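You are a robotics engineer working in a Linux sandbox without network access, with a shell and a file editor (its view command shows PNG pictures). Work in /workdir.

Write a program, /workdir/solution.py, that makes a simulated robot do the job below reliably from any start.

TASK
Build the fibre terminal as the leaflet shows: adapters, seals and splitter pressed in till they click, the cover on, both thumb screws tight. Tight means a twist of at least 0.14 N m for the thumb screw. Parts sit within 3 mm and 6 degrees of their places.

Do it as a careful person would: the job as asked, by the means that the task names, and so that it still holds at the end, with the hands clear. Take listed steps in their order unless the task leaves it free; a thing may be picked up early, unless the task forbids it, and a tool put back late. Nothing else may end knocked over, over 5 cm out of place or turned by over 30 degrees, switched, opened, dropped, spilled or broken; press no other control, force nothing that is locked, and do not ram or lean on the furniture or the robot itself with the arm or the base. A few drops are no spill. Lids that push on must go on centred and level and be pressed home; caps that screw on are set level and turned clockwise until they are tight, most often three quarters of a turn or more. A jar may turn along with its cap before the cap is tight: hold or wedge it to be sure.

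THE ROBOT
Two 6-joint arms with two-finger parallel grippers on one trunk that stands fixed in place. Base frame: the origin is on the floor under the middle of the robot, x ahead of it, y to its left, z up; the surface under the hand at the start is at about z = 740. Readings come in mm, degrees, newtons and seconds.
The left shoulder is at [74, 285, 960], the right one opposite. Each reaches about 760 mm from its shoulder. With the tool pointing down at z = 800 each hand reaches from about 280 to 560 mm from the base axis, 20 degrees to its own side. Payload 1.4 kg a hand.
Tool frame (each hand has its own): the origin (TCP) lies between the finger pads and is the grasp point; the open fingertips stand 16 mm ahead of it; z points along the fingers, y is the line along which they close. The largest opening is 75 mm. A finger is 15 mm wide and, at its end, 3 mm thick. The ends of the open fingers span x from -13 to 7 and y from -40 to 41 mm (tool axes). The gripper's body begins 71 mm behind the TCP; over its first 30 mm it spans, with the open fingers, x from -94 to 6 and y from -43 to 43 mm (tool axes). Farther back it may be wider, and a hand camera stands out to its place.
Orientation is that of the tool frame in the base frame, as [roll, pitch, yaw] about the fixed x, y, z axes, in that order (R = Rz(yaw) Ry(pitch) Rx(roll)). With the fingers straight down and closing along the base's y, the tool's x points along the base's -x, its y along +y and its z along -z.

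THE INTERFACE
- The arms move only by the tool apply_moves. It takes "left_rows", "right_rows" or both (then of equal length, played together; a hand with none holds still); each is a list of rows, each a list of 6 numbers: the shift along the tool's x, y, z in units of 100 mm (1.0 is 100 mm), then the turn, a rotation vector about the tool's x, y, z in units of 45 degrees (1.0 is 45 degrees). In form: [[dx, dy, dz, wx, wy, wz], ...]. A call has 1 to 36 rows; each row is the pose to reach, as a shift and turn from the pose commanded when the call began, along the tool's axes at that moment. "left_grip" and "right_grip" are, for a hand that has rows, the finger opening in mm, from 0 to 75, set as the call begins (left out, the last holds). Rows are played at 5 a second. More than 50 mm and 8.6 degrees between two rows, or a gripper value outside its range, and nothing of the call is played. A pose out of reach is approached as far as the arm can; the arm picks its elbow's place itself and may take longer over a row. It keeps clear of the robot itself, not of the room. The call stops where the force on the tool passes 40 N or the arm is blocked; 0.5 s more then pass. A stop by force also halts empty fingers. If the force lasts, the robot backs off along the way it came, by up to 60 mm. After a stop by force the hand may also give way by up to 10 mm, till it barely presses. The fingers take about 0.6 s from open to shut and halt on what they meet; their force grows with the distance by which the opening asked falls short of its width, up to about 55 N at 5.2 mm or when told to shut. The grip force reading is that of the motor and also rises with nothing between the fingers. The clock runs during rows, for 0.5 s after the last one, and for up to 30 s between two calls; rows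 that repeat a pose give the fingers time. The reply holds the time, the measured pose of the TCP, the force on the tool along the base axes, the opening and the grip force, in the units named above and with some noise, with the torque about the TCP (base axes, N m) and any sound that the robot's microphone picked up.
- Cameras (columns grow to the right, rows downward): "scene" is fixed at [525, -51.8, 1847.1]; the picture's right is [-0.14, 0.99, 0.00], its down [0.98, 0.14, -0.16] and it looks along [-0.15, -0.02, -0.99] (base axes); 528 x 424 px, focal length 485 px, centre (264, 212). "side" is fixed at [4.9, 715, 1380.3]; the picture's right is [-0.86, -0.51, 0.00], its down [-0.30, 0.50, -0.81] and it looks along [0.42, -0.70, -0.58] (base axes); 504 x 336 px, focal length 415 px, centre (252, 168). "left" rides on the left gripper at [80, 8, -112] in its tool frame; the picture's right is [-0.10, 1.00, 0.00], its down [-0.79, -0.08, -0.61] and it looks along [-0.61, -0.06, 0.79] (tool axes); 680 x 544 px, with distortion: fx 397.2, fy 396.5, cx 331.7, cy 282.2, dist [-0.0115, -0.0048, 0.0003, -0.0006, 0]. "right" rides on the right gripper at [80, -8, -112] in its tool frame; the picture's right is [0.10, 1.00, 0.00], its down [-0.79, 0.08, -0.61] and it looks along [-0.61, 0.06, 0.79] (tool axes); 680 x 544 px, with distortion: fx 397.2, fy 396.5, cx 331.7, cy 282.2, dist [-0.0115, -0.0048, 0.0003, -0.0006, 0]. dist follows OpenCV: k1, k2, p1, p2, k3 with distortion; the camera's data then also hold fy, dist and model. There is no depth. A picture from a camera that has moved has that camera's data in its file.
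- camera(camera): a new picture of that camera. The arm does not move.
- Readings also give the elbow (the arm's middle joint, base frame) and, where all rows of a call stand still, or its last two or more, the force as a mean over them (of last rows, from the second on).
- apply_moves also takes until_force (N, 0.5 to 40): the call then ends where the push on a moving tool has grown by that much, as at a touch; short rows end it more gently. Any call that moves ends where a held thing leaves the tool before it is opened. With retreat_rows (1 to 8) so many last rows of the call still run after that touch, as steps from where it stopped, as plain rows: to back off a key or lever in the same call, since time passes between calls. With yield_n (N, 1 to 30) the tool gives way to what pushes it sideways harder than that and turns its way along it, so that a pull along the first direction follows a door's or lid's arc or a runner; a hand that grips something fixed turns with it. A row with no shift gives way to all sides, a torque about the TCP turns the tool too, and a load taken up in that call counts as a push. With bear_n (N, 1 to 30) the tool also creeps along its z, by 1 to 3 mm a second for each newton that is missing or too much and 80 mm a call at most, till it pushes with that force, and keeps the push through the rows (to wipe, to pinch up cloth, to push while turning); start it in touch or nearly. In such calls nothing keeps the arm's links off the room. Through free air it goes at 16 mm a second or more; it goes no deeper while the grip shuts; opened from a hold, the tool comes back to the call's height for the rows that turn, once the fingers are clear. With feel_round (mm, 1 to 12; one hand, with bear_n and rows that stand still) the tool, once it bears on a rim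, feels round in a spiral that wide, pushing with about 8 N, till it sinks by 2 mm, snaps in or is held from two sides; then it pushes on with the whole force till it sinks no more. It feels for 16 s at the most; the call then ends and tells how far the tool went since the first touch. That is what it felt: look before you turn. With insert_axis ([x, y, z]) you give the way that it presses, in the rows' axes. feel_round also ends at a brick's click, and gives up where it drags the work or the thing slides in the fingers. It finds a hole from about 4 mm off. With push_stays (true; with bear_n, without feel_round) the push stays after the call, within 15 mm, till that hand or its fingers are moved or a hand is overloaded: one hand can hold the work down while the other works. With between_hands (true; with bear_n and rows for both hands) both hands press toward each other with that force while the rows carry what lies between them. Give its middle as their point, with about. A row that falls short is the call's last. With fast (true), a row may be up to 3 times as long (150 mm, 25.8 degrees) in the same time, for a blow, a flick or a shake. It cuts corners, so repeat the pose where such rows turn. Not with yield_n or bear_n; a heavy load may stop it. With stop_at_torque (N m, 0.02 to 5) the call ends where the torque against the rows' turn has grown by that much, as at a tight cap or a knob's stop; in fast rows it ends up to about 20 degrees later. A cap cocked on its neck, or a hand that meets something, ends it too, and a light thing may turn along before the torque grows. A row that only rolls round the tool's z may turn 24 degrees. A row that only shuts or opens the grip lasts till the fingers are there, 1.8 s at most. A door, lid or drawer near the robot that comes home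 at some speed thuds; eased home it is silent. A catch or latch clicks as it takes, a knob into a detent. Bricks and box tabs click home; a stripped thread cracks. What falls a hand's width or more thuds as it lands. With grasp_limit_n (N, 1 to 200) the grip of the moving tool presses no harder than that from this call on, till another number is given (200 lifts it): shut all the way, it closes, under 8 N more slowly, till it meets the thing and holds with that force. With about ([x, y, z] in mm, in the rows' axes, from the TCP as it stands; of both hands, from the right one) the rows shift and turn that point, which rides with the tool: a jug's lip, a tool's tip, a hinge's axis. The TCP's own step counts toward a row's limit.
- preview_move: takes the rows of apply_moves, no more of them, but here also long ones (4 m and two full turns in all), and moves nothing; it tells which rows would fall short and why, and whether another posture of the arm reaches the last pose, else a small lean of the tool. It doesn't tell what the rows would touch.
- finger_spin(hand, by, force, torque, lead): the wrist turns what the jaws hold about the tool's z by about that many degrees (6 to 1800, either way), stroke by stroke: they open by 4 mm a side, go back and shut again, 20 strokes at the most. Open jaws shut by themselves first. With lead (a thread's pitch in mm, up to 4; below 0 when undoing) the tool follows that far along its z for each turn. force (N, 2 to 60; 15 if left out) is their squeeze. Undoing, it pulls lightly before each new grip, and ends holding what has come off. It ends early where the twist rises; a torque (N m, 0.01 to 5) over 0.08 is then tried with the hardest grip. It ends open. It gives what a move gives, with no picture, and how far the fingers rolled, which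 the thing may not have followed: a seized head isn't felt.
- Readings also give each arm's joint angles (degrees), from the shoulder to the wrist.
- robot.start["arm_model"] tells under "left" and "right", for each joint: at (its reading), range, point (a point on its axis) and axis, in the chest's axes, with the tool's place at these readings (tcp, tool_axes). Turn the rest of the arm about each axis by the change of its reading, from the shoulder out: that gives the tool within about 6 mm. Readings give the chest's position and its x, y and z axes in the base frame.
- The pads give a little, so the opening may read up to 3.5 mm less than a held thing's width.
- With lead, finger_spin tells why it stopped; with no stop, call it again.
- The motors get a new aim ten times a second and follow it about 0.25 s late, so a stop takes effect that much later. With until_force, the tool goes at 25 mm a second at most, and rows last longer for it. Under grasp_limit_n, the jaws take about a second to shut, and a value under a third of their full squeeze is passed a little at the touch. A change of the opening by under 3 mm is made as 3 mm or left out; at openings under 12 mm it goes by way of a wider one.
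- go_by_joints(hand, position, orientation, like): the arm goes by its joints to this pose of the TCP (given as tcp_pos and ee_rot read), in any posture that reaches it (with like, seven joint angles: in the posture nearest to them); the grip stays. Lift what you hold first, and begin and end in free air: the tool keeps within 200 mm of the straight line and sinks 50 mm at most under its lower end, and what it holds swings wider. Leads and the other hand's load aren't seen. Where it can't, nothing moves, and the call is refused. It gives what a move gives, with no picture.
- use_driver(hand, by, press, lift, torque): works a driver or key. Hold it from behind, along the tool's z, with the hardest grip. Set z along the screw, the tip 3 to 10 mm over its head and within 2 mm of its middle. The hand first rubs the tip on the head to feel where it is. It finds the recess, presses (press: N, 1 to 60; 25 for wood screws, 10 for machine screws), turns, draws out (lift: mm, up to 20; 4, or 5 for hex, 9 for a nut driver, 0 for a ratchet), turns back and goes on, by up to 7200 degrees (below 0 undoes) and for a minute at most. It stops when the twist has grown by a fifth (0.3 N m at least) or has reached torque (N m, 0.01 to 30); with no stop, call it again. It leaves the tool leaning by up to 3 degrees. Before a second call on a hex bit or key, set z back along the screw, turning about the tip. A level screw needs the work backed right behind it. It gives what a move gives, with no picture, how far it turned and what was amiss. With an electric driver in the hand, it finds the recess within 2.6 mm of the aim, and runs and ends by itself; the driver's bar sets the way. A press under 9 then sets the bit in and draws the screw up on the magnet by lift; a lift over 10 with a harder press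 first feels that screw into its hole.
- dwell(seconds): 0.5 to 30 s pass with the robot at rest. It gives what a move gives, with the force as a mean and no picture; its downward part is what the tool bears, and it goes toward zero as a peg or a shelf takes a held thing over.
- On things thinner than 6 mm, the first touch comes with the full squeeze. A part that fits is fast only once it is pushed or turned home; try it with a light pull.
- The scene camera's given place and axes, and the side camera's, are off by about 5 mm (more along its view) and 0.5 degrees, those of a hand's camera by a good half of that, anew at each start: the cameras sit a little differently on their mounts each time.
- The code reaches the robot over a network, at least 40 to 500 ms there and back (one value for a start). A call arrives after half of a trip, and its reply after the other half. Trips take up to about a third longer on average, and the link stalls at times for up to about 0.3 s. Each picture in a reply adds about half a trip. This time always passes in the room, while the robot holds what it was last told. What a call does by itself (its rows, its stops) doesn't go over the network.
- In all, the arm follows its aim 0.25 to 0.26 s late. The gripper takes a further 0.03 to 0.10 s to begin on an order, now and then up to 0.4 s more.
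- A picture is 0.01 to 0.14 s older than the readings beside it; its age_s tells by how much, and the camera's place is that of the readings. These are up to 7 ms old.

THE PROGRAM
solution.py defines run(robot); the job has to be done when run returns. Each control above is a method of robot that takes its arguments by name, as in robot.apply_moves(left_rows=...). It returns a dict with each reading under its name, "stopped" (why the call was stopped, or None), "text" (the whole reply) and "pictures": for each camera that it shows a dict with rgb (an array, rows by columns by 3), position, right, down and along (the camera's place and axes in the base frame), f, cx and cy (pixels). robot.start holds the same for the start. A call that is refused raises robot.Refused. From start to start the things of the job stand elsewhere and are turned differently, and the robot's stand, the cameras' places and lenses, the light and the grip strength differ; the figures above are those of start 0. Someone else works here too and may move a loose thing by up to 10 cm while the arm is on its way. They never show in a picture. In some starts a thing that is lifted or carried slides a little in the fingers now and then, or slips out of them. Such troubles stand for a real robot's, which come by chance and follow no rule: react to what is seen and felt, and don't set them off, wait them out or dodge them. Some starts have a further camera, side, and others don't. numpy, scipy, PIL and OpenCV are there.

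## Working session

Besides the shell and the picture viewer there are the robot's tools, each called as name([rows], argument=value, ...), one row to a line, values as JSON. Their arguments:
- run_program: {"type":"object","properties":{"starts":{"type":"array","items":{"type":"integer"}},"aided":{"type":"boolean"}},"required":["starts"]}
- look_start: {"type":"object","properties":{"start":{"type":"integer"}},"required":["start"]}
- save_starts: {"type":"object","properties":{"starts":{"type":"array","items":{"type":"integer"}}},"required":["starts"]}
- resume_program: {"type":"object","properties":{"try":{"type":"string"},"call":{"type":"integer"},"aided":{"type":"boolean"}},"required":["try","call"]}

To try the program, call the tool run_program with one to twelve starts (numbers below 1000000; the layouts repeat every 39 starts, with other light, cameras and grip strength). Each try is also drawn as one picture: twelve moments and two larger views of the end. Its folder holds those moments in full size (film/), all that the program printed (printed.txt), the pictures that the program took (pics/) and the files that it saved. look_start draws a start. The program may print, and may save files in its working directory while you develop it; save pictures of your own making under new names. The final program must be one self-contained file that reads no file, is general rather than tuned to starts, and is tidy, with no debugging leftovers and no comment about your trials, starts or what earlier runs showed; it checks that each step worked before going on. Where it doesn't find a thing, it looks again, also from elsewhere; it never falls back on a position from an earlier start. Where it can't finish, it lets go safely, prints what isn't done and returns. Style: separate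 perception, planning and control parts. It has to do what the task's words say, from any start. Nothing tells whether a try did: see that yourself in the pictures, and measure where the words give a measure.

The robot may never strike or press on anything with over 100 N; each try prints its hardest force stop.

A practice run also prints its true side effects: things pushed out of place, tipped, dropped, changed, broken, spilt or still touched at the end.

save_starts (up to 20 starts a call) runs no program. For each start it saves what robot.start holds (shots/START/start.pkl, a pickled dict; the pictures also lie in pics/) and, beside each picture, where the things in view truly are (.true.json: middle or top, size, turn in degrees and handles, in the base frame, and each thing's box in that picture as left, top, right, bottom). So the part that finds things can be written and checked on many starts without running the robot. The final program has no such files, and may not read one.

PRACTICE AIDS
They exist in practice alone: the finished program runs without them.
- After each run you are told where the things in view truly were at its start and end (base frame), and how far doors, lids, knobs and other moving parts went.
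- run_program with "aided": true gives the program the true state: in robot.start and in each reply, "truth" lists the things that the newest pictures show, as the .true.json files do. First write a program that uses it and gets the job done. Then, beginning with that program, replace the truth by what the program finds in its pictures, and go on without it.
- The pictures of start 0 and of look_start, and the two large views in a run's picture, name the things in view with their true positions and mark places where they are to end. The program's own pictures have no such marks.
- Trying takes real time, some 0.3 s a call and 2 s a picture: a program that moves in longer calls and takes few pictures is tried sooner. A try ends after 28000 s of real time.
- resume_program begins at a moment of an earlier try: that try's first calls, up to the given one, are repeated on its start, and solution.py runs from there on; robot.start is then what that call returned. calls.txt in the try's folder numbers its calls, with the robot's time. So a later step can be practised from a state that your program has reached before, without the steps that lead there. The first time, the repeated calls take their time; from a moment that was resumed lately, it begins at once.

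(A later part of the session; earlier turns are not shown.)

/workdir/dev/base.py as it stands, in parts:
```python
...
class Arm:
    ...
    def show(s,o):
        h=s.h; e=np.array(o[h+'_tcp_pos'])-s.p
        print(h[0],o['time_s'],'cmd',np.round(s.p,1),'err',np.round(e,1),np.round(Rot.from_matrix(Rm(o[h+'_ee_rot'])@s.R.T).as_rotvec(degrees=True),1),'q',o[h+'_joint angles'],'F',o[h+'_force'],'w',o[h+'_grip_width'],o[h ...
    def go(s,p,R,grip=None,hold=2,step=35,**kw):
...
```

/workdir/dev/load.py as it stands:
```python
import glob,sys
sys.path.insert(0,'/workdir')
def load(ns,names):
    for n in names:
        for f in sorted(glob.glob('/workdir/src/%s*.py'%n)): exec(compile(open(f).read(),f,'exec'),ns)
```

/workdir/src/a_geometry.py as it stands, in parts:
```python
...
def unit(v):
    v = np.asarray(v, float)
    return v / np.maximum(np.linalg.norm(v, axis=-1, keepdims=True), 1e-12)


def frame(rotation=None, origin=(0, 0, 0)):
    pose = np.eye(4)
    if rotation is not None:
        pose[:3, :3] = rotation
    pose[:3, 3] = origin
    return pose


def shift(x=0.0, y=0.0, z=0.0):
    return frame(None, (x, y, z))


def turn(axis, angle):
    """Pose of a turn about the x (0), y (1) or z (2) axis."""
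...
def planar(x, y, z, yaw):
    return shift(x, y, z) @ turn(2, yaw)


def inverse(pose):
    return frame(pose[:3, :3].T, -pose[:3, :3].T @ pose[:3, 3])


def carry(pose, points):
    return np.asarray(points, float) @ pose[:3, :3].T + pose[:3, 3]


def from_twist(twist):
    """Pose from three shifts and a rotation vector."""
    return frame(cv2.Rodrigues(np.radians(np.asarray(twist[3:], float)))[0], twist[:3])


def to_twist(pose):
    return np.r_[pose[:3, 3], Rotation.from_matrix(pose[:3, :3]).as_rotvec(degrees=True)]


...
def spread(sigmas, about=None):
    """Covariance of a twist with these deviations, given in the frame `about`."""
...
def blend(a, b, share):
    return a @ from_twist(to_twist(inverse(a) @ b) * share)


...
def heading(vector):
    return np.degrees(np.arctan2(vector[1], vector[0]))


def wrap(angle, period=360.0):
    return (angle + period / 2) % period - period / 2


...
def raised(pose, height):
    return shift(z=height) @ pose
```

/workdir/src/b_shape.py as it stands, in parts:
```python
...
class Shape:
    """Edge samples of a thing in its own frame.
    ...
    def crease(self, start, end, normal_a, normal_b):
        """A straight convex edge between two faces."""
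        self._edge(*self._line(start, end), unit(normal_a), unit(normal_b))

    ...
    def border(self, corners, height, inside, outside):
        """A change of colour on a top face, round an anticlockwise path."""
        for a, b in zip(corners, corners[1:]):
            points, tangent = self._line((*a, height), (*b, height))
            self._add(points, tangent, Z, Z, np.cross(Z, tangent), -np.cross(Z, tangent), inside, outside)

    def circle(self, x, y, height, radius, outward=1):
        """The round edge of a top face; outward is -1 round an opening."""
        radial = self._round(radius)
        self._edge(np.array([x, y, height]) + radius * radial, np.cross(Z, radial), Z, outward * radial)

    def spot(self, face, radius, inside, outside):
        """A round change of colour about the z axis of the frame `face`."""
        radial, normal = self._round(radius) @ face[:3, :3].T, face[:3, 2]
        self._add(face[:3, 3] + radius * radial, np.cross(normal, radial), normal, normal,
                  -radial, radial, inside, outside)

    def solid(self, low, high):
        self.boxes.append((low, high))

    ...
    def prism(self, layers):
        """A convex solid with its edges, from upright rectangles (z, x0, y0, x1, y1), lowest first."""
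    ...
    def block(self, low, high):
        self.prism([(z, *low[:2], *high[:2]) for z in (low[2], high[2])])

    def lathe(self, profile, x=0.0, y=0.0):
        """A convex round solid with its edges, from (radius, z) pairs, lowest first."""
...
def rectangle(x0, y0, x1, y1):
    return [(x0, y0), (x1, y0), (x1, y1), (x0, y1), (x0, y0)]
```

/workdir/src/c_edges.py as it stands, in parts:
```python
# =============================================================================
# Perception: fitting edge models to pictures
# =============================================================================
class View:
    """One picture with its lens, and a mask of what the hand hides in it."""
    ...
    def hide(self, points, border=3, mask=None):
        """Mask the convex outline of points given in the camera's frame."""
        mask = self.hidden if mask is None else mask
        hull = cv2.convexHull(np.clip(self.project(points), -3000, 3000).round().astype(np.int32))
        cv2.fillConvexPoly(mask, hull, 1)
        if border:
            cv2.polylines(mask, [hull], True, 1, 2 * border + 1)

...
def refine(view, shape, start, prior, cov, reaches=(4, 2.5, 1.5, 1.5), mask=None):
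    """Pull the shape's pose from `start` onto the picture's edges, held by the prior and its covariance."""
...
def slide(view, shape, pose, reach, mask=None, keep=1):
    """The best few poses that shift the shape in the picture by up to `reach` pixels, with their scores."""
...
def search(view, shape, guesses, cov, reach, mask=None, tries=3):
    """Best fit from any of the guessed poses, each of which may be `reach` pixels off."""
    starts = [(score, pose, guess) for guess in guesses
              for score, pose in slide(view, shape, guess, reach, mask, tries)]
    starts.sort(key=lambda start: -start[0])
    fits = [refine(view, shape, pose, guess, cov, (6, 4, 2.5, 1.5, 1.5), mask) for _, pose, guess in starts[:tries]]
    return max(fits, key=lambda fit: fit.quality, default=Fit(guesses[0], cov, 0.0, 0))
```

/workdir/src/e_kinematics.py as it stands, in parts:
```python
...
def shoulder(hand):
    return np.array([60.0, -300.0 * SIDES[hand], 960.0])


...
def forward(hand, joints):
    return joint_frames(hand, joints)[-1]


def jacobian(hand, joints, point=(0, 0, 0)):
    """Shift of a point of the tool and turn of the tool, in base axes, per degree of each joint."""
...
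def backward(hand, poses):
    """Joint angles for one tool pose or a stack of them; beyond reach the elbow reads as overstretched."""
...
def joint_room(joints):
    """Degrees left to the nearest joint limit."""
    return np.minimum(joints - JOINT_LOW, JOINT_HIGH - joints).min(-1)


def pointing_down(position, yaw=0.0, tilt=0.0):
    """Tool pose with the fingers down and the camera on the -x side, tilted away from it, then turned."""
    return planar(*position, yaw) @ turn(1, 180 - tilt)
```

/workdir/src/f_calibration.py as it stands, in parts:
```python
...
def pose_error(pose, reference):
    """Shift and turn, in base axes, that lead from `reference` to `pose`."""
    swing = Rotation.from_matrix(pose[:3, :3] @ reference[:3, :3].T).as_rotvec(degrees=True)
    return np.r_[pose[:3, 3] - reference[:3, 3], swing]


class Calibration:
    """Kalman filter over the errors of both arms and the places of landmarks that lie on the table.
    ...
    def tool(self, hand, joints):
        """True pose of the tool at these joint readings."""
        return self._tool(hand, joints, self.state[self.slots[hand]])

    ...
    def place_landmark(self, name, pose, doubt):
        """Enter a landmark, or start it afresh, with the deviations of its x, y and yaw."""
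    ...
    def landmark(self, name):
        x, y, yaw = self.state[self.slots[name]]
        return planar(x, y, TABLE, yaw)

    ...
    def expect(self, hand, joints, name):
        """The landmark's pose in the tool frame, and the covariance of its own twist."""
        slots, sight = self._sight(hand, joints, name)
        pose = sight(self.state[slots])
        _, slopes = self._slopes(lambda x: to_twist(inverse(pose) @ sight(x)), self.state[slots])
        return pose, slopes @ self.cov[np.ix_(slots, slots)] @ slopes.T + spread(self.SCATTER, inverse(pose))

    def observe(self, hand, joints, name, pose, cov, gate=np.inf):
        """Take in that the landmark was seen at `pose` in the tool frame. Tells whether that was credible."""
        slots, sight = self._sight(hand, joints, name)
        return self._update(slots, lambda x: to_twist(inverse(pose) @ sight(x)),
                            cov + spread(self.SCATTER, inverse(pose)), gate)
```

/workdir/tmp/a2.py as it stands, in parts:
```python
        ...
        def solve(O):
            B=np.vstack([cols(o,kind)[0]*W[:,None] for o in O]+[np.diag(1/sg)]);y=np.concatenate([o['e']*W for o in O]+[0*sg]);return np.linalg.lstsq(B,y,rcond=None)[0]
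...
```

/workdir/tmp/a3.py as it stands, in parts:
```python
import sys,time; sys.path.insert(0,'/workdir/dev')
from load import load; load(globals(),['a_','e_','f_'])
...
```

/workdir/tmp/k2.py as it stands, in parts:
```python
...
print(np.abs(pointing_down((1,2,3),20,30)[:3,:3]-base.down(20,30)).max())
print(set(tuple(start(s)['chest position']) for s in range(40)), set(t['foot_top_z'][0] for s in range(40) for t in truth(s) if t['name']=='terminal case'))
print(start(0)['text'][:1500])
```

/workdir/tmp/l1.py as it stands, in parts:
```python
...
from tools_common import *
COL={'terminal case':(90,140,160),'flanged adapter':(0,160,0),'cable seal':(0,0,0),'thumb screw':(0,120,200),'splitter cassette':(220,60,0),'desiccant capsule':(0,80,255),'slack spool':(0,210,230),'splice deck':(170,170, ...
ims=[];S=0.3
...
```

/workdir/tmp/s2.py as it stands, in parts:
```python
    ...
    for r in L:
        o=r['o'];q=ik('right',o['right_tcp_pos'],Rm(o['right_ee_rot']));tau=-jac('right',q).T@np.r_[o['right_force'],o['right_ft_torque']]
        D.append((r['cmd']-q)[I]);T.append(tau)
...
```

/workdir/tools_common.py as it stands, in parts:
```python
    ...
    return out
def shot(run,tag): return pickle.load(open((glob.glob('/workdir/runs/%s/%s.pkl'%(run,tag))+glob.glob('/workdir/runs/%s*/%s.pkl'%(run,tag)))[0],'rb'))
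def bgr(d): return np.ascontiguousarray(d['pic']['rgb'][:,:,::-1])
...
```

```bash
cd /workdir && cat > src/d_things.py <<'EOF'
# =============================================================================
# The things of the job, each in its own frame with z up as it is fitted
# =============================================================================

CREAM, DARK, WHITE, BLACK = (225, 215, 190), (70, 65, 50), (228, 226, 224), (42, 42, 42)
GREEN, BLUE, ORANGE, YELLOW, BRASS = (45, 165, 90), (55, 95, 185), (220, 100, 25), (215, 200, 45), (150, 115, 45)
PANE, GREY = (125, 143, 158), (62, 62, 66)

WALL_TOP = 37.0
SLOTS, NOTCHES, POSTS = (-54, -18, 18, 54), (-60, 60), (-68, 68)


def notched_wall(shape, centres, half_width, bottom, outer, inner):
    """A long wall of the case between y = outer and y = inner, with openings in its top."""
    low, high = sorted((outer, inner))
    out = np.sign(outer) * Y
    shape.solid((-95, low, 0), (95, high, bottom))
    ends = [-95, *(centre + side * half_width for centre in centres for side in (-1, 1)), 95]
    for a, b in zip(ends[::2], ends[1::2]):
        shape.solid((a, low, 0), (b, high, WALL_TOP))
        shape.crease((a, outer, WALL_TOP), (b, outer, WALL_TOP), Z, out)
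        shape.crease((max(a, -92), inner, WALL_TOP), (min(b, 92), inner, WALL_TOP), Z, -out)
    for centre in centres:
        shape.crease((centre - half_width, outer, bottom), (centre + half_width, outer, bottom), Z, out)
        for side in (-1, 1):
            x = centre + side * half_width
            shape.crease((x, outer, bottom), (x, outer, WALL_TOP), -side * X, out)


def case_shape():
    shape = Shape(CREAM, 3.0, hollow=True)
    notched_wall(shape, SLOTS, 6.8, 27, -70, -60)
    notched_wall(shape, NOTCHES, 7.5, 20.4, 70, 67)
    for side in (-1, 1):
        shape.solid((min(side * 92, side * 95), -70, 0), (max(side * 92, side * 95), 70, WALL_TOP))
        shape.crease((side * 95, -70, WALL_TOP), (side * 95, 70, WALL_TOP), Z, side * X)
        shape.crease((side * 92, -60, WALL_TOP), (side * 92, 67, WALL_TOP), Z, -side * X)
        for end in (-1, 1):
            shape.crease((side * 95, end * 70, 0), (side * 95, end * 70, WALL_TOP), side * X, end * Y)
        shape.circle(side * 68, 0, 23.1, 9)
        shape.rod(side * 68, 0, 0, 23.1, 9)
    shape.rim(rectangle(-38.4, 21.6, 38.4, 50.4), 10.9)
    shape.rim(rectangle(-35.3, 24.7, 35.3, 47.3), 10.9, -1)
    shape.spacing = 2.0
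    shape.circle(-24, -14, 21.9, 3.4)
    shape.rod(-24, -14, 0, 21.9, 3.4)
    shape.circle(34, -14, 11.9, 14.45)
    shape.circle(34, -14, 11.9, 10.4, -1)
    shape.spacing = 1.25
    for x in POSTS:
        shape.circle(x, 0, WALL_TOP, 5.9)
        shape.spot(shift(x, 0, WALL_TOP), 2.65, DARK, CREAM)
        shape.rod(x, 0, 0, WALL_TOP, 5.9)
    for centre, side in itertools.product(SLOTS, (-1, 1)):
        mouth, end = centre + side * 7.3, centre + side * 11.35
        groove = [(mouth, -66.77), (end, -66.77), (end, -63.25), (mouth, -63.25)]
        shape.border(groove[::side], WALL_TOP, DARK, CREAM)
    return shape


def adapter_shape():
    shape = Shape(GREEN, 1.0, by_hue=True)
    shape.block((-6.5, -13.7, 0), (6.5, 13.7, 9.3))
    shape.block((-10.8, -1.45, 0), (-6.5, 1.45, 9))
    shape.block((6.5, -1.45, 0), (10.8, 1.45, 9))
    return shape


def seal_shape():
    shape = Shape(BLACK, 1.0, creases=False)
    for low, high in ((1.85, 6.65), (-6.65, -1.85)):
        shape.prism([(0, -9.8, low + 1.2, 9.8, high - 1.2), (1.15, -10.9, low, 10.9, high),
                     (16.45, -10.9, low, 10.9, high)])
    shape.solid((-7, -3, 1), (7, 3, 16.45))
    for side in (-1, 1):
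        shape.spot(shift(0, side * 6.65, 8.03) @ turn(0, -90 * side), 5, (70, 70, 70), BLACK)
    return shape


def screw_shape():
    shape = Shape(BRASS, 1.0, by_hue=True, creases=False)
    shape.lathe([(9.95, 4.4), (11.4, 5.85), (11.4, 14.55), (9.95, 16)])
    shape.lathe([(4.5, -0.6), (5.7, 0.6), (5.7, 4.9)])
    shape.lathe([(0.85, -14), (2.15, -12.7), (2.15, 0.5)])
    return shape


def splitter_shape():
    shape = Shape(BLUE, 2.0, by_hue=True)
    shape.block((-35, -11, 0), (35, 11, 15.5))
    shape.border(rectangle(-18.05, -7.05, 18.05, 7.05), 15.5, WHITE, BLUE)
    return shape


def capsule_shape():
    shape = Shape(ORANGE, 1.2, by_hue=True, creases=False)
    shape.lathe([(9, 0), (10, 1), (10, 17), (9, 18)])
    shape.spot(shift(z=18), 5.5, WHITE, ORANGE)
    return shape


def spool_shape():
    shape = Shape(GREY, 2.0, creases=False)
    shape.lathe([(22.5, 0), (22.5, 2)])
    shape.lathe([(22.5, 16), (22.5, 18)])
    shape.rod(0, 0, 0, 18, 22.5)
    shape.spot(shift(z=18), 18, YELLOW, GREY)
    return shape


def deck_shape():
    shape = Shape(WHITE, 3.0, hollow=True)
    shape.rim(rectangle(-82, -26, 82, 26), 12)
    shape.rim(rectangle(-79, -23, 79, 23), 12, -1)
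    for side in (-1, 1):
        shape.solid((side * 80.5 - 1.5, -26, 0), (side * 80.5 + 1.5, 26, 12))
        shape.solid((-82, side * 24.5 - 1.5, 0), (82, side * 24.5 + 1.5, 12))
        for end in (-1, 1):
            shape.crease((side * 82, end * 26, 0), (side * 82, end * 26, 12), side * X, end * Y)
    shape.spacing = 1.5
    for x in POSTS:
        shape.spot(shift(x, 0, 3.5), 6.8, (140, 140, 145), WHITE)
    return shape


def cover_shape():
    shape = Shape((240, 230, 205), 4.0, hollow=True)
    shape.rim(rectangle(-95, -70, 95, 70), 12.1)
    shape.border(rectangle(-85, -60, 85, 60), 12.1, PANE, shape.colour)
    shape.spacing = 2.0
    shape.rim(rectangle(-19, -4, 19, 4), 35)
    shape.solid((-19, -4, 12.1), (19, 4, 35))
    for x in POSTS:
        shape.spot(shift(x, 0, 12.1), 3, (105, 115, 125), PANE)
    return shape


def holder_shape():
    shape = Shape(GREY, 2.0)
    shape.block((-45, -16, 0), (45, 16, 3))
    for x in (-26, 26):
        shape.lathe([(8, 3), (8, 18.7)], x)
        shape.spot(shift(x, 0, 18.7), 2.9, (20, 20, 20), GREY)
    return shape


def finger_shape(opening):
    """The outline of both fingers in the tool frame, as the hand's camera sees them."""
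    shape = Shape((50, 50, 50), 1.5)
    for side in (-1, 1):
        def on_finger(x, out, z):
            return x, side * (opening / 2 + out), z

        outer = [on_finger(6.07, 3.06, 13.8), on_finger(6.53, 7.43, -12.66), on_finger(7.18, 19, -42)]
        inner = [on_finger(-5.64, 0.44, 16.14), on_finger(-18.84, 0.44, 1.46), on_finger(-45.44, 0.44, -42)]
        for a, b in zip(outer, outer[1:]):
            shape.crease(a, b, X, unit([-0.5, side, 0.6]))
        for a, b in zip(inner, inner[1:]):
            shape.crease(a, b, -side * Y, unit([-1, 0, 1]))
        shape.crease(on_finger(5.07, 0.44, 16.14), inner[0], -side * Y, Z)
        shape.spacing = 0.25
        shape.crease(on_finger(6.07, 0.2, 14.49), on_finger(6.07, 1.2, 14.49), X, Z)
        shape.spacing = 1.5
    return shape
EOF
cat > src/h_arm.py <<'EOF'
# =============================================================================
# Control: one arm
# =============================================================================


class Trouble(Exception):
    """A step did not go as planned."""


class Arm:
    """Moves one arm between true poses, and keeps track of what it was last told."""

    def __init__(self, robot, hand, calibration):
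        self.robot, self.hand, self.calibration = robot, hand, calibration
        self.read, self.slack = None, np.zeros(6)
        self.note(robot.start)
        self.command = self.read

    def note(self, reply):
        axes = Rotation.from_euler("xyz", reply[f"{self.hand}_ee_rot"], degrees=True).as_matrix()
        read = backward(self.hand, frame(axes, reply[f"{self.hand}_tcp_pos"]))
        if self.read is not None:
            self.slack = np.clip(self.slack + read - self.read, -BACKLASH, BACKLASH)
        self.read, self.reply = read, reply
        self.width, self.force = reply[f"{self.hand}_grip_width"], np.array(reply[f"{self.hand}_force"])

    @property
    def joints(self):
        return self.read - self.slack

    @property
    def pose(self):
        return self.calibration.tool(self.hand, self.joints)

    def joints_for(self, pose):
        return self.calibration.joints(self.hand, pose)

    def play(self, path, grip=None, **options):
        """Command these joint vectors one after the other. Tells whether nothing stopped them."""
        for first in range(0, len(path), 36):
            part, start = path[first:first + 36], inverse(forward(self.hand, self.command))
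            rows = [to_twist(start @ forward(self.hand, joints)) / [100, 100, 100, 45, 45, 45] for joints in part]
            order = {f"{self.hand}_rows": np.array(rows).tolist(), **options}
            if grip is not None:
                order[f"{self.hand}_grip"] = float(np.clip(grip, 0, 75))
            self.note(self.robot.apply_moves(**order))
            if self.reply["stopped"] or any("out of reach" in key for key in self.reply):
                self.command = self.read
                return False
            self.command = part[-1]
        return True

    def steps(self, waypoints, stride=40.0, swing=8.0):
        """Joint vectors through these waypoints that keep to the size of a row."""
        path = [self.command]
        for goal in waypoints:
            start = path[-1]
            for count in itertools.count(1):
                leg = np.linspace(start, goal, count + 1)
                poses = [forward(self.hand, joints) for joints in leg]
                if all(np.all(np.less(gap(a, b), (stride, swing))) for a, b in zip(poses, poses[1:])):
                    break
            path.extend(leg[1:])
        return path[1:]

    def jump(self, joints):
        """Go by the joints to a posture. This also makes the robot's command known exactly."""
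        pose = forward(self.hand, joints)
        self.note(self.robot.go_by_joints(
            hand=self.hand, position=pose[:3, 3].tolist(), like=np.insert(joints, 2, 0).tolist(),
            orientation=Rotation.from_matrix(pose[:3, :3]).as_euler("xyz", degrees=True).tolist()))
        self.command = joints

    def line(self, pose, stride=30.0, grip=None, **options):
        """Go straight to a true pose."""
        start = self.calibration.tool(self.hand, self.command)
        distance, angle = gap(start, pose)
        count = int(max(distance / stride, angle / 7)) + 1
        path = self.steps([self.joints_for(blend(start, pose, (k + 1) / count)) for k in range(count)])
        return self.play(path + path[-1:], grip, **options)

    def grip(self, opening, **options):
        return self.play([self.command] * 5, opening, **options)
EOF
cat > src/g_sight.py <<'EOF'
# =============================================================================
# Perception: the cameras on the hands
# =============================================================================

MOUNTS = {"left": from_twist([79.9, 7.9, -112, -28.456, -31.376, 91.767]),
          "right": from_twist([79.9, -7.6, -111.6, -30.569, -27.724, 81.097])}
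# Sections of a finger: z, its two ends in x, and its thickness.
FINGER = ((16, -5.7, 5.5, 2.8), (1.5, -19, 6.3, 4.9), (-12.7, -27.6, 6.5, 7.5), (-58, -55, 7.5, 26), (-71, -60, 7.5, 26))


def find_mount(hand, picture, opening):
    """The camera's true pose in the tool frame, from how it sees the open fingers."""
    view, fingers, given = View(picture), finger_shape(opening), inverse(MOUNTS[hand])
    view.hidden[400:] = 1
    cov = spread([3.5, 3.5, 3.5, 0.4, 0.4, 0.4], MOUNTS[hand])
    starts = [start for depth in (-8, -4, 0, 4, 8) for start in slide(view, fingers, shift(z=depth) @ given, 30, keep=2)]
    starts.sort(key=lambda start: -start[0])
    fits = [refine(view, fingers, frame(given[:3, :3], pose[:3, 3]), given, cov, (8, 6, 4, 3, 2, 1.5, 1.5))
            for _, pose in starts[:3]]
    best = max(fits, key=lambda fit: fit.quality)
    return inverse(best.pose), best.quality


def hide_hand(view, mount, opening):
    camera = inverse(mount)
    for side, pair in itertools.product((-1, 1), zip(FINGER, FINGER[1:])):
        view.hide(carry(camera, [(x, side * (opening / 2 + out), z) for z, *ends, thickness in pair
                                 for x in ends for out in (0, thickness)]))
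    view.hide(carry(camera, list(itertools.product((-94, 7), (-60, 60), (-61, -100)))))
    view.hidden[470:] = 1
EOF
cat > dev/rig.py <<'EOF'
"""experiment harness (aided)"""
import sys,pickle,time,os
sys.path.insert(0,'/workdir/dev')
from load import load; load(globals(),['a_','b_','c_','d_','e_','f_','g_','h_'])
np.set_printoptions(linewidth=200,suppress=True,precision=2)
CASE=case_shape()
SH={'flanged adapter':adapter_shape(),'cable seal':seal_shape(),'thumb screw':screw_shape(),'splitter cassette':splitter_shape(),'desiccant capsule':capsule_shape(),'slack spool':spool_shape(),'splice deck':deck_shape(),'terminal cover':cover_shape(),'screw holder':holder_shape(),'terminal case':CASE}
def truth_poses(t):
    x,y,z=t['centre'];n=t['name']
    if n=='cable seal': return [planar(x,y,746.65,t['yaw'])@turn(2,b)@turn(0,90)@shift(z=-8.2) for b in (0,180)]
    if n=='thumb screw': return [planar(x,y,750.7,t['yaw']+b)@turn(0,90)@shift(z=-1) for b in (0,180)]
    return [planar(x,y,740,t['yaw'])]
class Rig:
    def __init__(s,robot):
        s.r=robot;s.f=open('log.txt','a');s.n=0;s.rec=[]
        s.cal=Calibration();s.arm={h:Arm(robot,h,s.cal) for h in SIDES}
        s.mount={h:find_mount(h,robot.start['pictures'][h],75)[0] for h in SIDES}
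        s.hide=[];s.shape=CASE
    def log(s,*a): print(*a,file=s.f,flush=True)
    def save(s,name):
        r,f=s.r,s.f;s.r=s.f=None
        for a in s.arm.values(): a.robot=None;a.reply={k:v for k,v in a.reply.items() if k!='pictures'}
        pickle.dump(s,open(name+'.rig','wb'));s.r,s.f=r,f
        for a in s.arm.values(): a.robot=r
        s.log('SAVED',name,'t',max(a.reply['time_s'] for a in s.arm.values()))
    @staticmethod
    def restore(path,robot):
        import glob
        s=pickle.load(open(glob.glob('/workdir/runs/'+path+'.rig')[0],'rb'));s.r=robot;s.f=open('log.txt','a')
        for a in s.arm.values(): a.robot=robot;a.note(robot.start)
        return s
    def park(s):
        for h,sd in SIDES.items(): s.arm[h].jump(backward(h,pointing_down((330,-400*sd,930))))
    def scene(s):
        o=s.r.camera(camera='scene');s.truth=o.get('truth');return o
    def things(s,name): return [t for t in s.truth if t['name']==name]
    def view(s,h,tag=None):
        a=s.arm[h];o=s.r.camera(camera=h);v=View(o['pictures'][h]);hide_hand(v,s.mount[h],a.width);v.pose=a.pose@s.mount[h];v.truth=o.get('truth');v.hand=h
        s.n+=1;v.tag='%03d_%s'%(s.n,tag or 'v')
        pickle.dump(dict(pic=o['pictures'][h],hand=h,width=a.width,pose=a.pose,mount=s.mount[h],read=a.read,joints=a.joints,truth=v.truth,case=s.cal.landmark('case') if 'case' in s.cal.slots else None),open(v.tag+'.pkl','wb'))
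        return v
    def see_case(s,v,mask=None,quiet=False):
        h=v.hand;a=s.arm[h];M=s.mount[h]
        exp,cov=s.cal.expect(h,a.joints,'case');g=inverse(M)@exp;wide=cov*4+spread([1,1,1,.3,.3,.3])
        doubt=np.sqrt(np.trace(cov[:3,:3]))
        if doubt>2.5:
            f=search(v,s.shape,[g@turn(2,d) for d in ((-8,-4,0,4,8) if doubt>8 else (0,))],wide,int(min(70,doubt*5)),mask)
        else: f=refine(v,s.shape,g,g,wide,(6,4,2.5,1.5,1.5),mask)
        if f.quality>0.55:
            f=refine(v,s.shape,f.pose,f.pose,spread([20,20,20,5,5,5]),(1.5,1.5),mask)
            before=a.pose;ok=s.cal.observe(h,a.joints,'case',M@f.pose,f.cov);v.pose=a.pose@M
            if not quiet: s.log(v.tag,'case q %.2f n %d doubt %.1f'%(f.quality,f.count,doubt),'innov',pose_error(s.cal.landmark('case')@inverse(M@f.pose),before),'case',s.cal.state[s.cal.slots['case']])
        else: s.log(v.tag,'case LOST q %.2f'%f.quality)
        return f
    def aim(s,h,point,dist,yaw,tilt):
        T=pointing_down((0,0,0),yaw,tilt);cam=T@s.mount[h]
        return shift(*(np.array(point)-carry(cam,(0,-0.15*dist,dist))))@T
    def go(s,h,pose,grip=None):
        a=s.arm[h];q=a.joints_for(pose)
        if joint_room(q)<0: raise Trouble('unreachable %s'%q)
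        p=a.steps([q]);return a.play(p+p[-1:],grip)
    def calibrate(s,h,n=7):
        C=s.cal.landmark('case');c=C[:3,3]+[0,0,30];a=s.arm[h];rad=heading(c-shoulder(h));cands=[]
        for dy in range(-100,101,20):
            for tilt in (-25,-10,0,15,30):
                for dist in (260,330,400):
                    T=s.aim(h,c,dist,rad+dy,tilt);q=backward(h,T)
                    if joint_room(q)>10 and T[2,3]>830 and T[0,3]<620 and T[1,3]*SIDES[h]<120 and T[0,3]>250: cands.append((q,T,abs(dy)+abs(tilt)+abs(dist-330)/10))
        ch=[min(cands,key=lambda c:c[2])]
        while len(ch)<n: ch.append(max(cands,key=lambda c:min(np.linalg.norm(c[0]-o[0]) for o in ch)))
        todo=ch[1:];ch=ch[:1]
        while todo: k=int(np.argmin([np.linalg.norm(c[0]-ch[-1][0]) for c in todo]));ch.append(todo.pop(k))
        for q,T,_ in ch: s.go(h,T);s.see_case(s.view(h,'cal'))
    def begin(s,hands=('right',)):
        s.park();s.scene();t=s.things('terminal case')[0]
        s.cal.place_landmark('case',truth_poses(t)[0],(3,3,0.5))
        for h in hands:
            s.calibrate(h)
            if h=='left': s.go(h,pointing_down((330,400,930)))
    def see_part(s,v,name,guesses,doubt=(6,6,1,.4,.4,6)):
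        P=guesses[0];level=inverse(P)@frame(None,P[:3,3]);cov=spread(doubt,level)
        fs=[search(v,SH[name],[inverse(v.pose)@g],spread(doubt,inverse(g)@frame(None,g[:3,3])),int(doubt[0]*4+4)) for g in guesses]
        f=max(fs,key=lambda f:f.quality);W=v.pose@f.pose
        s.log(v.tag,name,'q',[round(x.quality,2) for x in fs],'moved',pose_error(W,guesses[[x is f for x in fs].index(True)]));return W
    def see_held(s,v,name,grasp,doubt=(1.5,.4,1.5,.5,4,.5)):
        M=s.mount[v.hand];g=inverse(M)@grasp
        f=search(v,SH[name],[g],spread(doubt,inverse(grasp)),8);G=M@f.pose
        s.log(v.tag,'held',name,'q %.2f n %d'%(f.quality,f.count),'moved(tool)',pose_error(G,grasp),'sd',np.sqrt(np.diag(f.cov)));return G
    def state(s,h,tag=''):
        a=s.arm[h];o=a.reply
        s.log(tag,'t',o['time_s'],'F',a.force,'T',o[h+'_ft_torque'],'w',a.width,o[h+'_grasp_force'],'cmd-q',a.command-a.read,o['stopped'] or '',{k:v for k,v in o.items() if not k.startswith(('left_','right_','chest','time','text','stopped','pictures','truth'))} or '')
EOF
cat > solution.py <<'EOF'
import sys; sys.path.insert(0,'/workdir/dev')
from rig import *
def run(robot):
    g=Rig(robot);g.begin();h='right';a=g.arm[h];g.log(list(a.reply),list(a.reply.get('pictures',{})))
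    g.save('cal')
    C=g.cal.landmark('case');P=C@shift(18,-65,37)
    yaw=heading(C[:3,0]);yaw=min((yaw,yaw+180),key=lambda y:abs(wrap(y-heading(P[:3,3]-shoulder(h)))))
    T=pointing_down(P[:3,3]+[0,0,40],yaw);g.go(h,T,27);g.see_case(g.view(h,'top'))
    rng=np.random.default_rng(0);L=[]
    for k in range(90):
        sc=rng.choice([0,0.5,1,2,4]);d=rng.normal(size=3)*sc
        if k%15==14: d=np.array([0,0,12.])
        q=a.joints_for(shift(*d)@T);rows=int(rng.choice([1,2,4]));a.play([q]*rows)
        e=dict(cmd=a.command,read=a.read,rows=rows,slack=a.slack,pose=a.pose)
        if k<50:
            v=View(robot.camera(camera=h)['pictures'][h]);hide_hand(v,g.mount[h],a.width);v.pose=a.pose@g.mount[h]
            gs=inverse(v.pose)@g.cal.landmark('case');f=refine(v,CASE,gs,gs,spread([10,10,10,3,3,3]),(6,4,2.5,1.5,1.5))
            e['true']=g.cal.landmark('case')@inverse(g.mount[h]@f.pose);e['q']=f.quality
        L.append(e)
    pickle.dump(L,open('micro.pkl','wb'))
EOF
python -c "import solution"
```

```text
(no output)
```

run_program(starts=[14,1], aided=true)

```text
start 14: the program ran to its end; ended at 187 s after 159 calls; force stops 0; side effects: none; picture: runs/014_start14/film.png
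truly, at the start (base frame, mm): terminal case middle [448.0, -94.0, 758.0], turned -90.0 degrees; slack spool middle [311.0, -305.0, 749.0], turned 93.0 degrees; desiccant capsule middle [417.0, -360.0, 749.0], turned 127.0 degrees; splice deck middle [322.0, 117.0, 746.0], turned 99.0 degrees; terminal cover middle [477.0, 144.0, 757.0], turned -4.0 degrees; flanged adapter middle [561.0, -203.0, 745.0], turned -124.0 degrees; flanged adapter middle [493.0, -322.0, 745.0], turned -128.0 degrees; flanged adapter middle [505.0, -226.0, 745.0], turned -82.0 degrees; flanged adapter middle [636.0, -418.0, 745.0], turned -66.0 degrees; cable seal middle [387.0, -489.0, 746.0], turned -10.0 degrees; cable seal middle [324.0, -352.0, 746.0], turned 179.0 degrees; splitter cassette middle [393.0, -249.0, 748.0], turned 168.0 degrees; thumb screw middle [566.0, -20.0, 750.0], turned -87.0 degrees; thumb screw middle [240.0, -214.0, 750.0], turned 145.0 degrees; screw holder middle [280.0, -90.0, 749.0], turned -90.0 degrees
truly, at the end (base frame, mm): terminal case middle [448.0, -94.0, 758.0], turned -90.0 degrees; slack spool middle [311.0, -305.0, 749.0], turned 93.0 degrees; desiccant capsule middle [417.0, -360.0, 749.0], turned 127.0 degrees; splice deck middle [322.0, 117.0, 746.0], turned 99.0 degrees; terminal cover middle [477.0, 144.0, 757.0], turned -4.0 degrees; flanged adapter middle [561.0, -203.0, 745.0], turned -124.0 degrees; flanged adapter middle [493.0, -322.0, 745.0], turned -128.0 degrees; flanged adapter middle [505.0, -226.0, 745.0], turned -82.0 degrees; flanged adapter middle [636.0, -418.0, 745.0], turned -66.0 degrees; cable seal middle [387.0, -489.0, 746.0], turned -10.0 degrees; cable seal middle [324.0, -352.0, 746.0], turned 179.0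 degrees; splitter cassette middle [393.0, -249.0, 748.0], turned 168.0 degrees; thumb screw middle [566.0, -20.0, 750.0], turned -87.0 degrees; thumb screw middle [240.0, -214.0, 750.0], turned 145.0 degrees; screw holder middle [280.0, -90.0, 749.0], turned -90.0 degrees; leaflet middle [733.0, -72.0, 873.0], turned -100.0 degrees

start 1: the program ran to its end; ended at 200 s after 159 calls; force stops 0; side effects: none; picture: runs/014_start1/film.png
truly, at the start (base frame, mm): terminal case middle [454.0, -74.0, 758.0], turned -88.0 degrees; slack spool middle [399.0, -366.0, 749.0], turned 135.0 degrees; desiccant capsule middle [323.0, -431.0, 749.0], turned -50.0 degrees; splice deck middle [362.0, 172.0, 746.0], turned 43.0 degrees; terminal cover middle [549.0, 207.0, 757.0], turned -102.0 degrees; flanged adapter middle [440.0, -283.0, 745.0], turned 54.0 degrees; flanged adapter middle [504.0, -331.0, 745.0], turned -126.0 degrees; flanged adapter middle [606.0, -321.0, 745.0], turned -39.0 degrees; flanged adapter middle [522.0, -402.0, 745.0], turned 74.0 degrees; cable seal middle [387.0, -203.0, 746.0], turned -16.0 degrees; cable seal middle [344.0, -156.0, 746.0], turned 16.0 degrees; splitter cassette middle [583.0, -228.0, 748.0], turned 61.0 degrees; thumb screw middle [362.0, -271.0, 750.0], turned -122.0 degrees; thumb screw middle [618.0, -134.0, 750.0], turned 90.0 degrees; screw holder middle [330.0, -40.0, 749.0], turned -90.0 degrees
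truly, at the end (base frame, mm): terminal case middle [454.0, -74.0, 758.0], turned -88.0 degrees; slack spool middle [399.0, -366.0, 749.0], turned 135.0 degrees; desiccant capsule middle [323.0, -431.0, 749.0], turned -50.0 degrees; splice deck middle [362.0, 172.0, 746.0], turned 43.0 degrees; terminal cover middle [549.0, 207.0, 757.0], turned -102.0 degrees; flanged adapter middle [440.0, -283.0, 745.0], turned 54.0 degrees; flanged adapter middle [504.0, -331.0, 745.0], turned -126.0 degrees; flanged adapter middle [606.0, -321.0, 745.0], turned -39.0 degrees; flanged adapter middle [522.0, -402.0, 745.0], turned 74.0 degrees; cable seal middle [387.0, -203.0, 746.0], turned -16.0 degrees; cable seal middle [344.0, -156.0, 746.0], turned 16.0 degrees; splitter cassette middle [583.0, -228.0, 748.0], turned 61.0 degrees; thumb screw middle [362.0, -271.0, 750.0], turned -122.0 degrees; thumb screw middle [618.0, -134.0, 750.0], turned 90.0 degrees; screw holder middle [330.0, -40.0, 749.0], turned -90.0 degrees; leaflet middle [769.0, -37.0, 873.0], turned -86.0 degrees
```

```bash
cd /workdir && cat runs/014_start14/log.txt; tail -3 runs/014_start1/log.txt; cat > tmp/m1.py <<'EOF'
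import sys; sys.path.insert(0,'/workdir/dev')
from rig import *
for s in (14,1):
    L=pickle.load(open('runs/014_start%d/micro.pkl'%s,'rb'));h='right'
    C=np.array([e['cmd'] for e in L]);R=np.array([e['read'] for e in L]);E=R-C;rows=np.array([e['rows'] for e in L])
    print('err mean',E.mean(0),'sd',E.std(0))
    for j in range(6):
        pre=R[:-1,j]-C[1:,j];post=E[1:,j]
        bins=np.array([-9,-.8,-.4,-.2,0,.2,.4,.8,9]);k=np.digitize(pre,bins)
        print(j,' '.join('%5.2f/%4.2f(%2d)'%(post[k==b].mean(),post[k==b].std(),(k==b).sum()) if (k==b).any() else ' '*14 for b in range(1,9)))
    P=np.array([pose_error(forward(h,r),forward(h,c)) for r,c in zip(R,C)]);print('pose err',P.mean(0),P.std(0),[P[rows==r].std(0)[:3] for r in (1,2,4)])
    O=[e for e in L if 'true' in e];D=np.array([pose_error(e['true'],e['pose']) for e in O]);D0=np.array([pose_error(e['true'],forward(h,e['read'])) for e in O])
    print('true-model',D.mean(0),D.std(0),'true-read sd',D0.std(0),'q',np.mean([e['q'] for e in O]))
    J=jacobian(h,R[0]);dq=np.linalg.solve(J,(D0-D0.mean(0)).T).T
    for j in range(6):
        sl=np.array([e['slack'][j] for e in O]);er=E[:len(O),j]
        print(j,'sd %.3f'%dq[:,j].std(),'corr slack %.2f'%(np.corrcoef(dq[:,j],sl)[0,1] if sl.std()>0 else 0),'corr err %.2f'%np.corrcoef(dq[:,j],er)[0,1],'slope',np.polyfit(er,dq[:,j],1)[0].round(2))
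EOF
python tmp/m1.py
```

```text
001_cal case q 0.91 n 738 doubt 17.6 innov [-2.04  2.52  1.1   0.15 -1.64 -1.69] case [448.68 -95.01 -89.91]
002_cal case q 0.87 n 662 doubt 3.0 innov [-0.2  -1.47 -1.56  0.13 -0.36 -0.12] case [448.71 -94.65 -89.83]
003_cal case q 0.81 n 749 doubt 3.1 innov [ 0.53 -0.23  0.07  0.21  0.42 -0.32] case [448.67 -94.66 -89.95]
004_cal case q 0.81 n 808 doubt 2.4 innov [ 0.22 -0.68  0.23 -0.13  0.03 -0.1 ] case [448.56 -94.65 -89.98]
005_cal case q 0.81 n 738 doubt 2.0 innov [ 0.21 -1.25 -0.17  0.03  0.02  0.31] case [448.57 -94.57 -90.  ]
006_cal case q 0.88 n 674 doubt 1.6 innov [-1.03 -2.17 -1.18  0.06 -0.18  0.04] case [448.49 -94.38 -89.97]
007_cal case q 0.81 n 778 doubt 1.4 innov [ 0.79 -0.65  0.01  0.09  0.08  0.09] case [448.38 -94.33 -89.94]
['stopped', 'text', 'time_s', 'left_tcp_pos', 'left_ee_rot', 'left_force', 'left_ft_torque', 'left_grip_width', 'left_grasp_force', 'left_joint angles', 'left_elbow', 'right_tcp_pos', 'right_ee_rot', 'right_force', 'right_ft_torque', 'right_grip_width', 'right_grasp_force', 'right_joint angles', 'right_elbow', "right joints allow a turn about the tool's z of", 'chest position', 'chest axes', 'truth', 'pictures'] []
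SAVED cal t 28.2
008_top case q 0.76 n 542 doubt 1.3 innov [ 0.   -1.17  0.65 -0.39 -0.02 -0.18] case [448.4  -94.32 -89.97]
['stopped', 'text', 'time_s', 'left_tcp_pos', 'left_ee_rot', 'left_force', 'left_ft_torque', 'left_grip_width', 'left_grasp_force', 'left_joint angles', 'left_elbow', 'right_tcp_pos', 'right_ee_rot', 'right_force', 'right_ft_torque', 'right_grip_width', 'right_grasp_force', 'right_joint angles', 'right_elbow', "right joints allow a turn about the tool's z of", 'chest position', 'chest axes', 'truth', 'pictures'] []
SAVED cal t 31.8
008_top case q 0.76 n 558 doubt 1.2 innov [-1.    0.94  0.62 -0.4  -0.    0.12] case [453.77 -72.95 -87.95]
err mean [ 0.01 -0.19  0.25 -0.24  0.24 -0.1 ] sd [0.14 0.29 0.28 0.18 0.04 0.14]
0 -0.14/0.01( 2) -0.17/0.09( 7) -0.15/0.06( 9) -0.03/0.05(31)  0.02/0.08(20)  0.22/0.07( 9)  0.18/0.08( 9)  0.31/0.06( 2)
1 -0.57/0.10(10) -0.43/0.08(23) -0.32/0.07(11) -0.11/0.07(26)  0.07/0.05( 5)  0.21/0.05( 2)  0.30/0.19( 4)  0.29/0.18( 8)
2 -0.05/0.14(10) -0.04/0.17(10)  0.03/0.19( 6)  0.02/0.12( 9)  0.15/0.10( 8)  0.30/0.08( 6)  0.46/0.12(17)  0.53/0.18(23)
3 -0.41/0.11(17) -0.40/0.09(21) -0.27/0.07(17) -0.14/0.05( 7) -0.07/0.08( 5) -0.00/0.05( 5) -0.12/0.13( 5) -0.00/0.09(12)
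4                                                              0.20/0.02(21)  0.25/0.04(68)                              
5 -0.28/0.04( 3) -0.26/0.07(10) -0.23/0.05(16) -0.10/0.07(32)  0.05/0.08(16)  0.08/0.10( 2)  0.08/0.10( 9)  0.08/0.00( 1)
pose err [ 0.43 -0.55  0.37 -0.08 -0.29  0.11] [1.16 1.09 1.98 0.17 0.23 0.07] [array([1.22, 0.91, 1.46]), array([1.22, 1.2 , 2.19]), array([1.05, 1.05, 2.01])]
true-model [-0.07  0.02  0.36 -0.16  0.03 -0.01] [0.2  0.23 0.2  0.04 0.04 0.06] true-read sd [0.37 0.56 0.15 0.05 0.04 0.09] q 0.7561503769677702
0 sd 0.097 corr slack -0.94 corr err 0.62 slope 0.46
1 sd 0.044 corr slack -0.49 corr err 0.33 slope 0.05
2 sd 0.056 corr slack -0.13 corr err -0.20 slope -0.04
3 sd 0.059 corr slack -0.48 corr err 0.06 slope 0.02
4 sd 0.042 corr slack -0.69 corr err -0.55 slope -0.56
5 sd 0.045 corr slack 0.00 corr err -0.15 slope -0.05
err mean [-0.08 -0.07  0.01  0.05 -0.29 -0.15] sd [0.14 0.29 0.26 0.17 0.04 0.14]
0 -0.41/0.07( 4) -0.30/0.08( 5) -0.17/0.06(16) -0.09/0.06(32)  0.02/0.06(18)  0.08/0.04( 5)  0.11/0.05( 9)               
1 -0.45/0.05( 3) -0.37/0.12(18) -0.26/0.07(16) -0.11/0.09(19)  0.07/0.07(16)  0.27/0.12( 3)  0.44/0.06( 5)  0.42/0.08( 9)
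2 -0.17/0.14(17) -0.33/0.13(11) -0.24/0.08( 9) -0.11/0.13( 8)  0.11/0.09( 8)  0.24/0.03( 4)  0.26/0.13(13)  0.24/0.13(19)
3 -0.08/0.08(13) -0.11/0.11( 9) -0.12/0.09( 7) -0.02/0.08(15)  0.06/0.06(15)  0.22/0.10( 7)  0.30/0.08( 6)  0.24/0.09(17)
4                               -0.29/0.04(89)                                                                           
5 -0.46/0.05( 5) -0.27/0.05( 6) -0.25/0.06(25) -0.12/0.06(32)  0.00/0.05(10)  0.04/0.04( 6)  0.02/0.08( 5)               
pose err [-0.17  0.18  0.29  0.24  0.17  0.08] [1.17 1.08 2.01 0.19 0.23 0.07] [array([1.09, 0.89, 1.87]), array([1.15, 1.2 , 2.1 ]), array([1.2 , 1.06, 2.  ])]
true-model [ 0.78 -0.91  0.46 -0.21  0.   -0.13] [0.15 0.23 0.19 0.04 0.05 0.05] true-read sd [0.44 0.72 0.16 0.04 0.05 0.1 ] q 0.7709114624058244
0 sd 0.123 corr slack -0.97 corr err 0.63 slope 0.57
1 sd 0.050 corr slack -0.12 corr err 0.05 slope 0.01
2 sd 0.082 corr slack 0.22 corr err -0.29 slope -0.09
3 sd 0.079 corr slack -0.14 corr err -0.27 slope -0.13
4 sd 0.046 corr slack -0.53 corr err -0.59 slope -0.72
5 sd 0.051 corr slack 0.00 corr err 0.07 slope 0.03
```

```bash
cd /workdir && cat >> dev/rig.py <<'EOF'
    def best_yaw(s,h,pose,opts=(0,180)):
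        return max((pose@turn(2,o) for o in opts),key=lambda T:joint_room(backward(h,T))-0.1*abs(backward(h,T)[5]))
    def settle(s,h,pose,tol=0.7,n=3):
        a=s.arm[h]
        for _ in range(n):
            e=pose_error(pose,a.pose)
            if np.linalg.norm(e[:3])<tol: break
            a.play([a.command+a.joints_for(pose)-a.joints]*2)
        return pose_error(a.pose,pose)
    def pick(s,name,P,grasp,opening,h='right',opts=(0,180),**kw):
        """grasp: tool in the part frame"""
        a=s.arm[h];Ps=P if isinstance(P,list) else [P];P=Ps[0]
        T=s.best_yaw(h,P@grasp,opts)
        s.go(h,raised(a.pose,max(0,850-a.pose[2,3])));s.go(h,raised(T,80),opening);a.line(raised(T,40))
        P=s.see_part(s.view(h,'part'),name,Ps);T=s.best_yaw(h,P@grasp,opts)
        a.line(raised(T,20));s.log(' settle',s.settle(h,raised(T,20),1.0));P=s.see_part(s.view(h,'part'),name,[P],(2,2,1,.4,.4,2));T=s.best_yaw(h,P@grasp,opts)
        a.line(T,10);s.log(' settle',s.settle(h,T,1.0));a.grip(0,**kw);s.state(h,'closed');G=inverse(a.pose)@P;s.log(' G',to_twist(G))
        G[1,3]=0 if abs(G[1,3])<4 and abs(inverse(grasp)[1,3])<0.1 else G[1,3]
        a.line(raised(T,60));s.state(h,'lifted')
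        return s.see_held(s.view(h,'held'),name,G)
EOF
cat > solution.py <<'EOF'
import sys; sys.path.insert(0,'/workdir/dev')
from rig import *
def run(robot):
    g=Rig(robot);g.begin();h='right';a=g.arm[h];N='flanged adapter'
    t=min(g.things(N),key=lambda t:np.linalg.norm(np.array(t['centre'])-shoulder(h)))
    G=g.pick(N,truth_poses(t)[0],pointing_down((0,0,17.5)),42)
    def target(): 
        return max((g.cal.landmark('case')@shift(18,-65,37)@turn(2,o)@inverse(G) for o in (0,180)),key=lambda T:joint_room(backward(h,T)))
    def look(tag):
        v=g.view(h,tag);m=v.hidden.copy();v.hide(carry(inverse(g.mount[h])@G,list(itertools.product((-11,11),(-14,14),(0,9.3)))),3,m)
        g.see_case(v,m);return g.see_held(v,N,G,(.5,.3,.5,.3,2,.3))
    g.go(h,raised(target(),40));G=look('above');a.line(raised(target(),8),10);G=look('hover');g.G=G;g.save('hover')
    rng=np.random.default_rng(0);L=[]
    for k in range(36):
        T=target();d=np.r_[rng.uniform(-1,1,2),0]*(0.5 if k%2 else 1.5)
        a.line(raised(T,9),10);a.line(shift(*d)@raised(T,3),10);g.settle(h,shift(*d)@raised(T,3),0.8,2)
        S=g.cal.landmark('case')@shift(18,-65,37);rel=lambda:carry(inverse(S),(a.pose@G)[:3,3])
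        r0=rel();dq=a.joints_for(raised(a.pose,-3))-a.joints;R=[r0]
        for i in range(3): a.play([a.command+dq]*2);R.append(rel())
        g.log(k,*R,'F',a.force,'IN' if R[-1][2]<-2 else '');L.append(R)
        if k<4 : g.view(h,'down')
        if k%6==5: a.line(raised(T,8),10);G=look('hover')
    pickle.dump(L,open('tol.pkl','wb'))
EOF
python -c "import solution"
```

```text
(no output)
```

run_program(starts=[14,1], aided=true)

```text
start 14: the program ran to its end; ended at 383 s after 296 calls; force stops 0; side effects: tb adapter2 is still touched; picture: runs/015_start14/film.png
truly, at the start (base frame, mm): terminal case middle [448.0, -94.0, 758.0], turned -90.0 degrees; slack spool middle [311.0, -305.0, 749.0], turned 93.0 degrees; desiccant capsule middle [417.0, -360.0, 749.0], turned 127.0 degrees; splice deck middle [322.0, 117.0, 746.0], turned 99.0 degrees; terminal cover middle [477.0, 144.0, 757.0], turned -4.0 degrees; flanged adapter middle [561.0, -203.0, 745.0], turned -124.0 degrees; flanged adapter middle [493.0, -322.0, 745.0], turned -128.0 degrees; flanged adapter middle [505.0, -226.0, 745.0], turned -82.0 degrees; flanged adapter middle [636.0, -418.0, 745.0], turned -66.0 degrees; cable seal middle [387.0, -489.0, 746.0], turned -10.0 degrees; cable seal middle [324.0, -352.0, 746.0], turned 179.0 degrees; splitter cassette middle [393.0, -249.0, 748.0], turned 168.0 degrees; thumb screw middle [566.0, -20.0, 750.0], turned -87.0 degrees; thumb screw middle [240.0, -214.0, 750.0], turned 145.0 degrees; screw holder middle [280.0, -90.0, 749.0], turned -90.0 degrees
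truly, at the end (base frame, mm): terminal case middle [448.0, -94.0, 758.0], turned -90.0 degrees; slack spool middle [311.0, -305.0, 749.0], turned 93.0 degrees; desiccant capsule middle [417.0, -360.0, 749.0], turned 127.0 degrees; splice deck middle [322.0, 117.0, 746.0], turned 99.0 degrees; terminal cover middle [477.0, 144.0, 757.0], turned -4.0 degrees; flanged adapter middle [561.0, -203.0, 745.0], turned -124.0 degrees; flanged adapter middle [381.0, -113.0, 788.0], turned -90.0 degrees; flanged adapter middle [505.0, -226.0, 745.0], turned -82.0 degrees; flanged adapter middle [636.0, -418.0, 745.0], turned -66.0 degrees; cable seal middle [387.0, -489.0, 746.0], turned -10.0 degrees; cable seal middle [324.0, -352.0, 746.0], turned 179.0 degrees; splitter cassette middle [393.0, -249.0, 748.0], turned 168.0 degrees; thumb screw middle [566.0, -20.0, 750.0], turned -87.0 degrees; thumb screw middle [240.0, -214.0, 750.0], turned 145.0 degrees; screw holder middle [280.0, -90.0, 749.0], turned -90.0 degrees; leaflet middle [733.0, -72.0, 873.0], turned -100.0 degrees

start 1: the program ran to its end; ended at 397 s after 291 calls; force stops 0; side effects: tb adapter1 is still touched; picture: runs/015_start1/film.png
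truly, at the start (base frame, mm): terminal case middle [454.0, -74.0, 758.0], turned -88.0 degrees; slack spool middle [399.0, -366.0, 749.0], turned 135.0 degrees; desiccant capsule middle [323.0, -431.0, 749.0], turned -50.0 degrees; splice deck middle [362.0, 172.0, 746.0], turned 43.0 degrees; terminal cover middle [549.0, 207.0, 757.0], turned -102.0 degrees; flanged adapter middle [440.0, -283.0, 745.0], turned 54.0 degrees; flanged adapter middle [504.0, -331.0, 745.0], turned -126.0 degrees; flanged adapter middle [606.0, -321.0, 745.0], turned -39.0 degrees; flanged adapter middle [522.0, -402.0, 745.0], turned 74.0 degrees; cable seal middle [387.0, -203.0, 746.0], turned -16.0 degrees; cable seal middle [344.0, -156.0, 746.0], turned 16.0 degrees; splitter cassette middle [583.0, -228.0, 748.0], turned 61.0 degrees; thumb screw middle [362.0, -271.0, 750.0], turned -122.0 degrees; thumb screw middle [618.0, -134.0, 750.0], turned 90.0 degrees; screw holder middle [330.0, -40.0, 749.0], turned -90.0 degrees
truly, at the end (base frame, mm): terminal case middle [454.0, -74.0, 758.0], turned -88.0 degrees; slack spool middle [399.0, -366.0, 749.0], turned 135.0 degrees; desiccant capsule middle [323.0, -431.0, 749.0], turned -50.0 degrees; splice deck middle [362.0, 172.0, 746.0], turned 43.0 degrees; terminal cover middle [549.0, 207.0, 757.0], turned -102.0 degrees; flanged adapter middle [390.0, -94.0, 787.0], turned 91.0 degrees; flanged adapter middle [504.0, -331.0, 745.0], turned -126.0 degrees; flanged adapter middle [606.0, -321.0, 745.0], turned -39.0 degrees; flanged adapter middle [522.0, -402.0, 745.0], turned 74.0 degrees; cable seal middle [387.0, -203.0, 746.0], turned -16.0 degrees; cable seal middle [344.0, -156.0, 746.0], turned 16.0 degrees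; splitter cassette middle [583.0, -228.0, 748.0], turned 61.0 degrees; thumb screw middle [362.0, -271.0, 750.0], turned -122.0 degrees; thumb screw middle [618.0, -134.0, 750.0], turned 90.0 degrees; screw holder middle [330.0, -40.0, 749.0], turned -90.0 degrees; leaflet middle [769.0, -37.0, 873.0], turned -86.0 degrees
```

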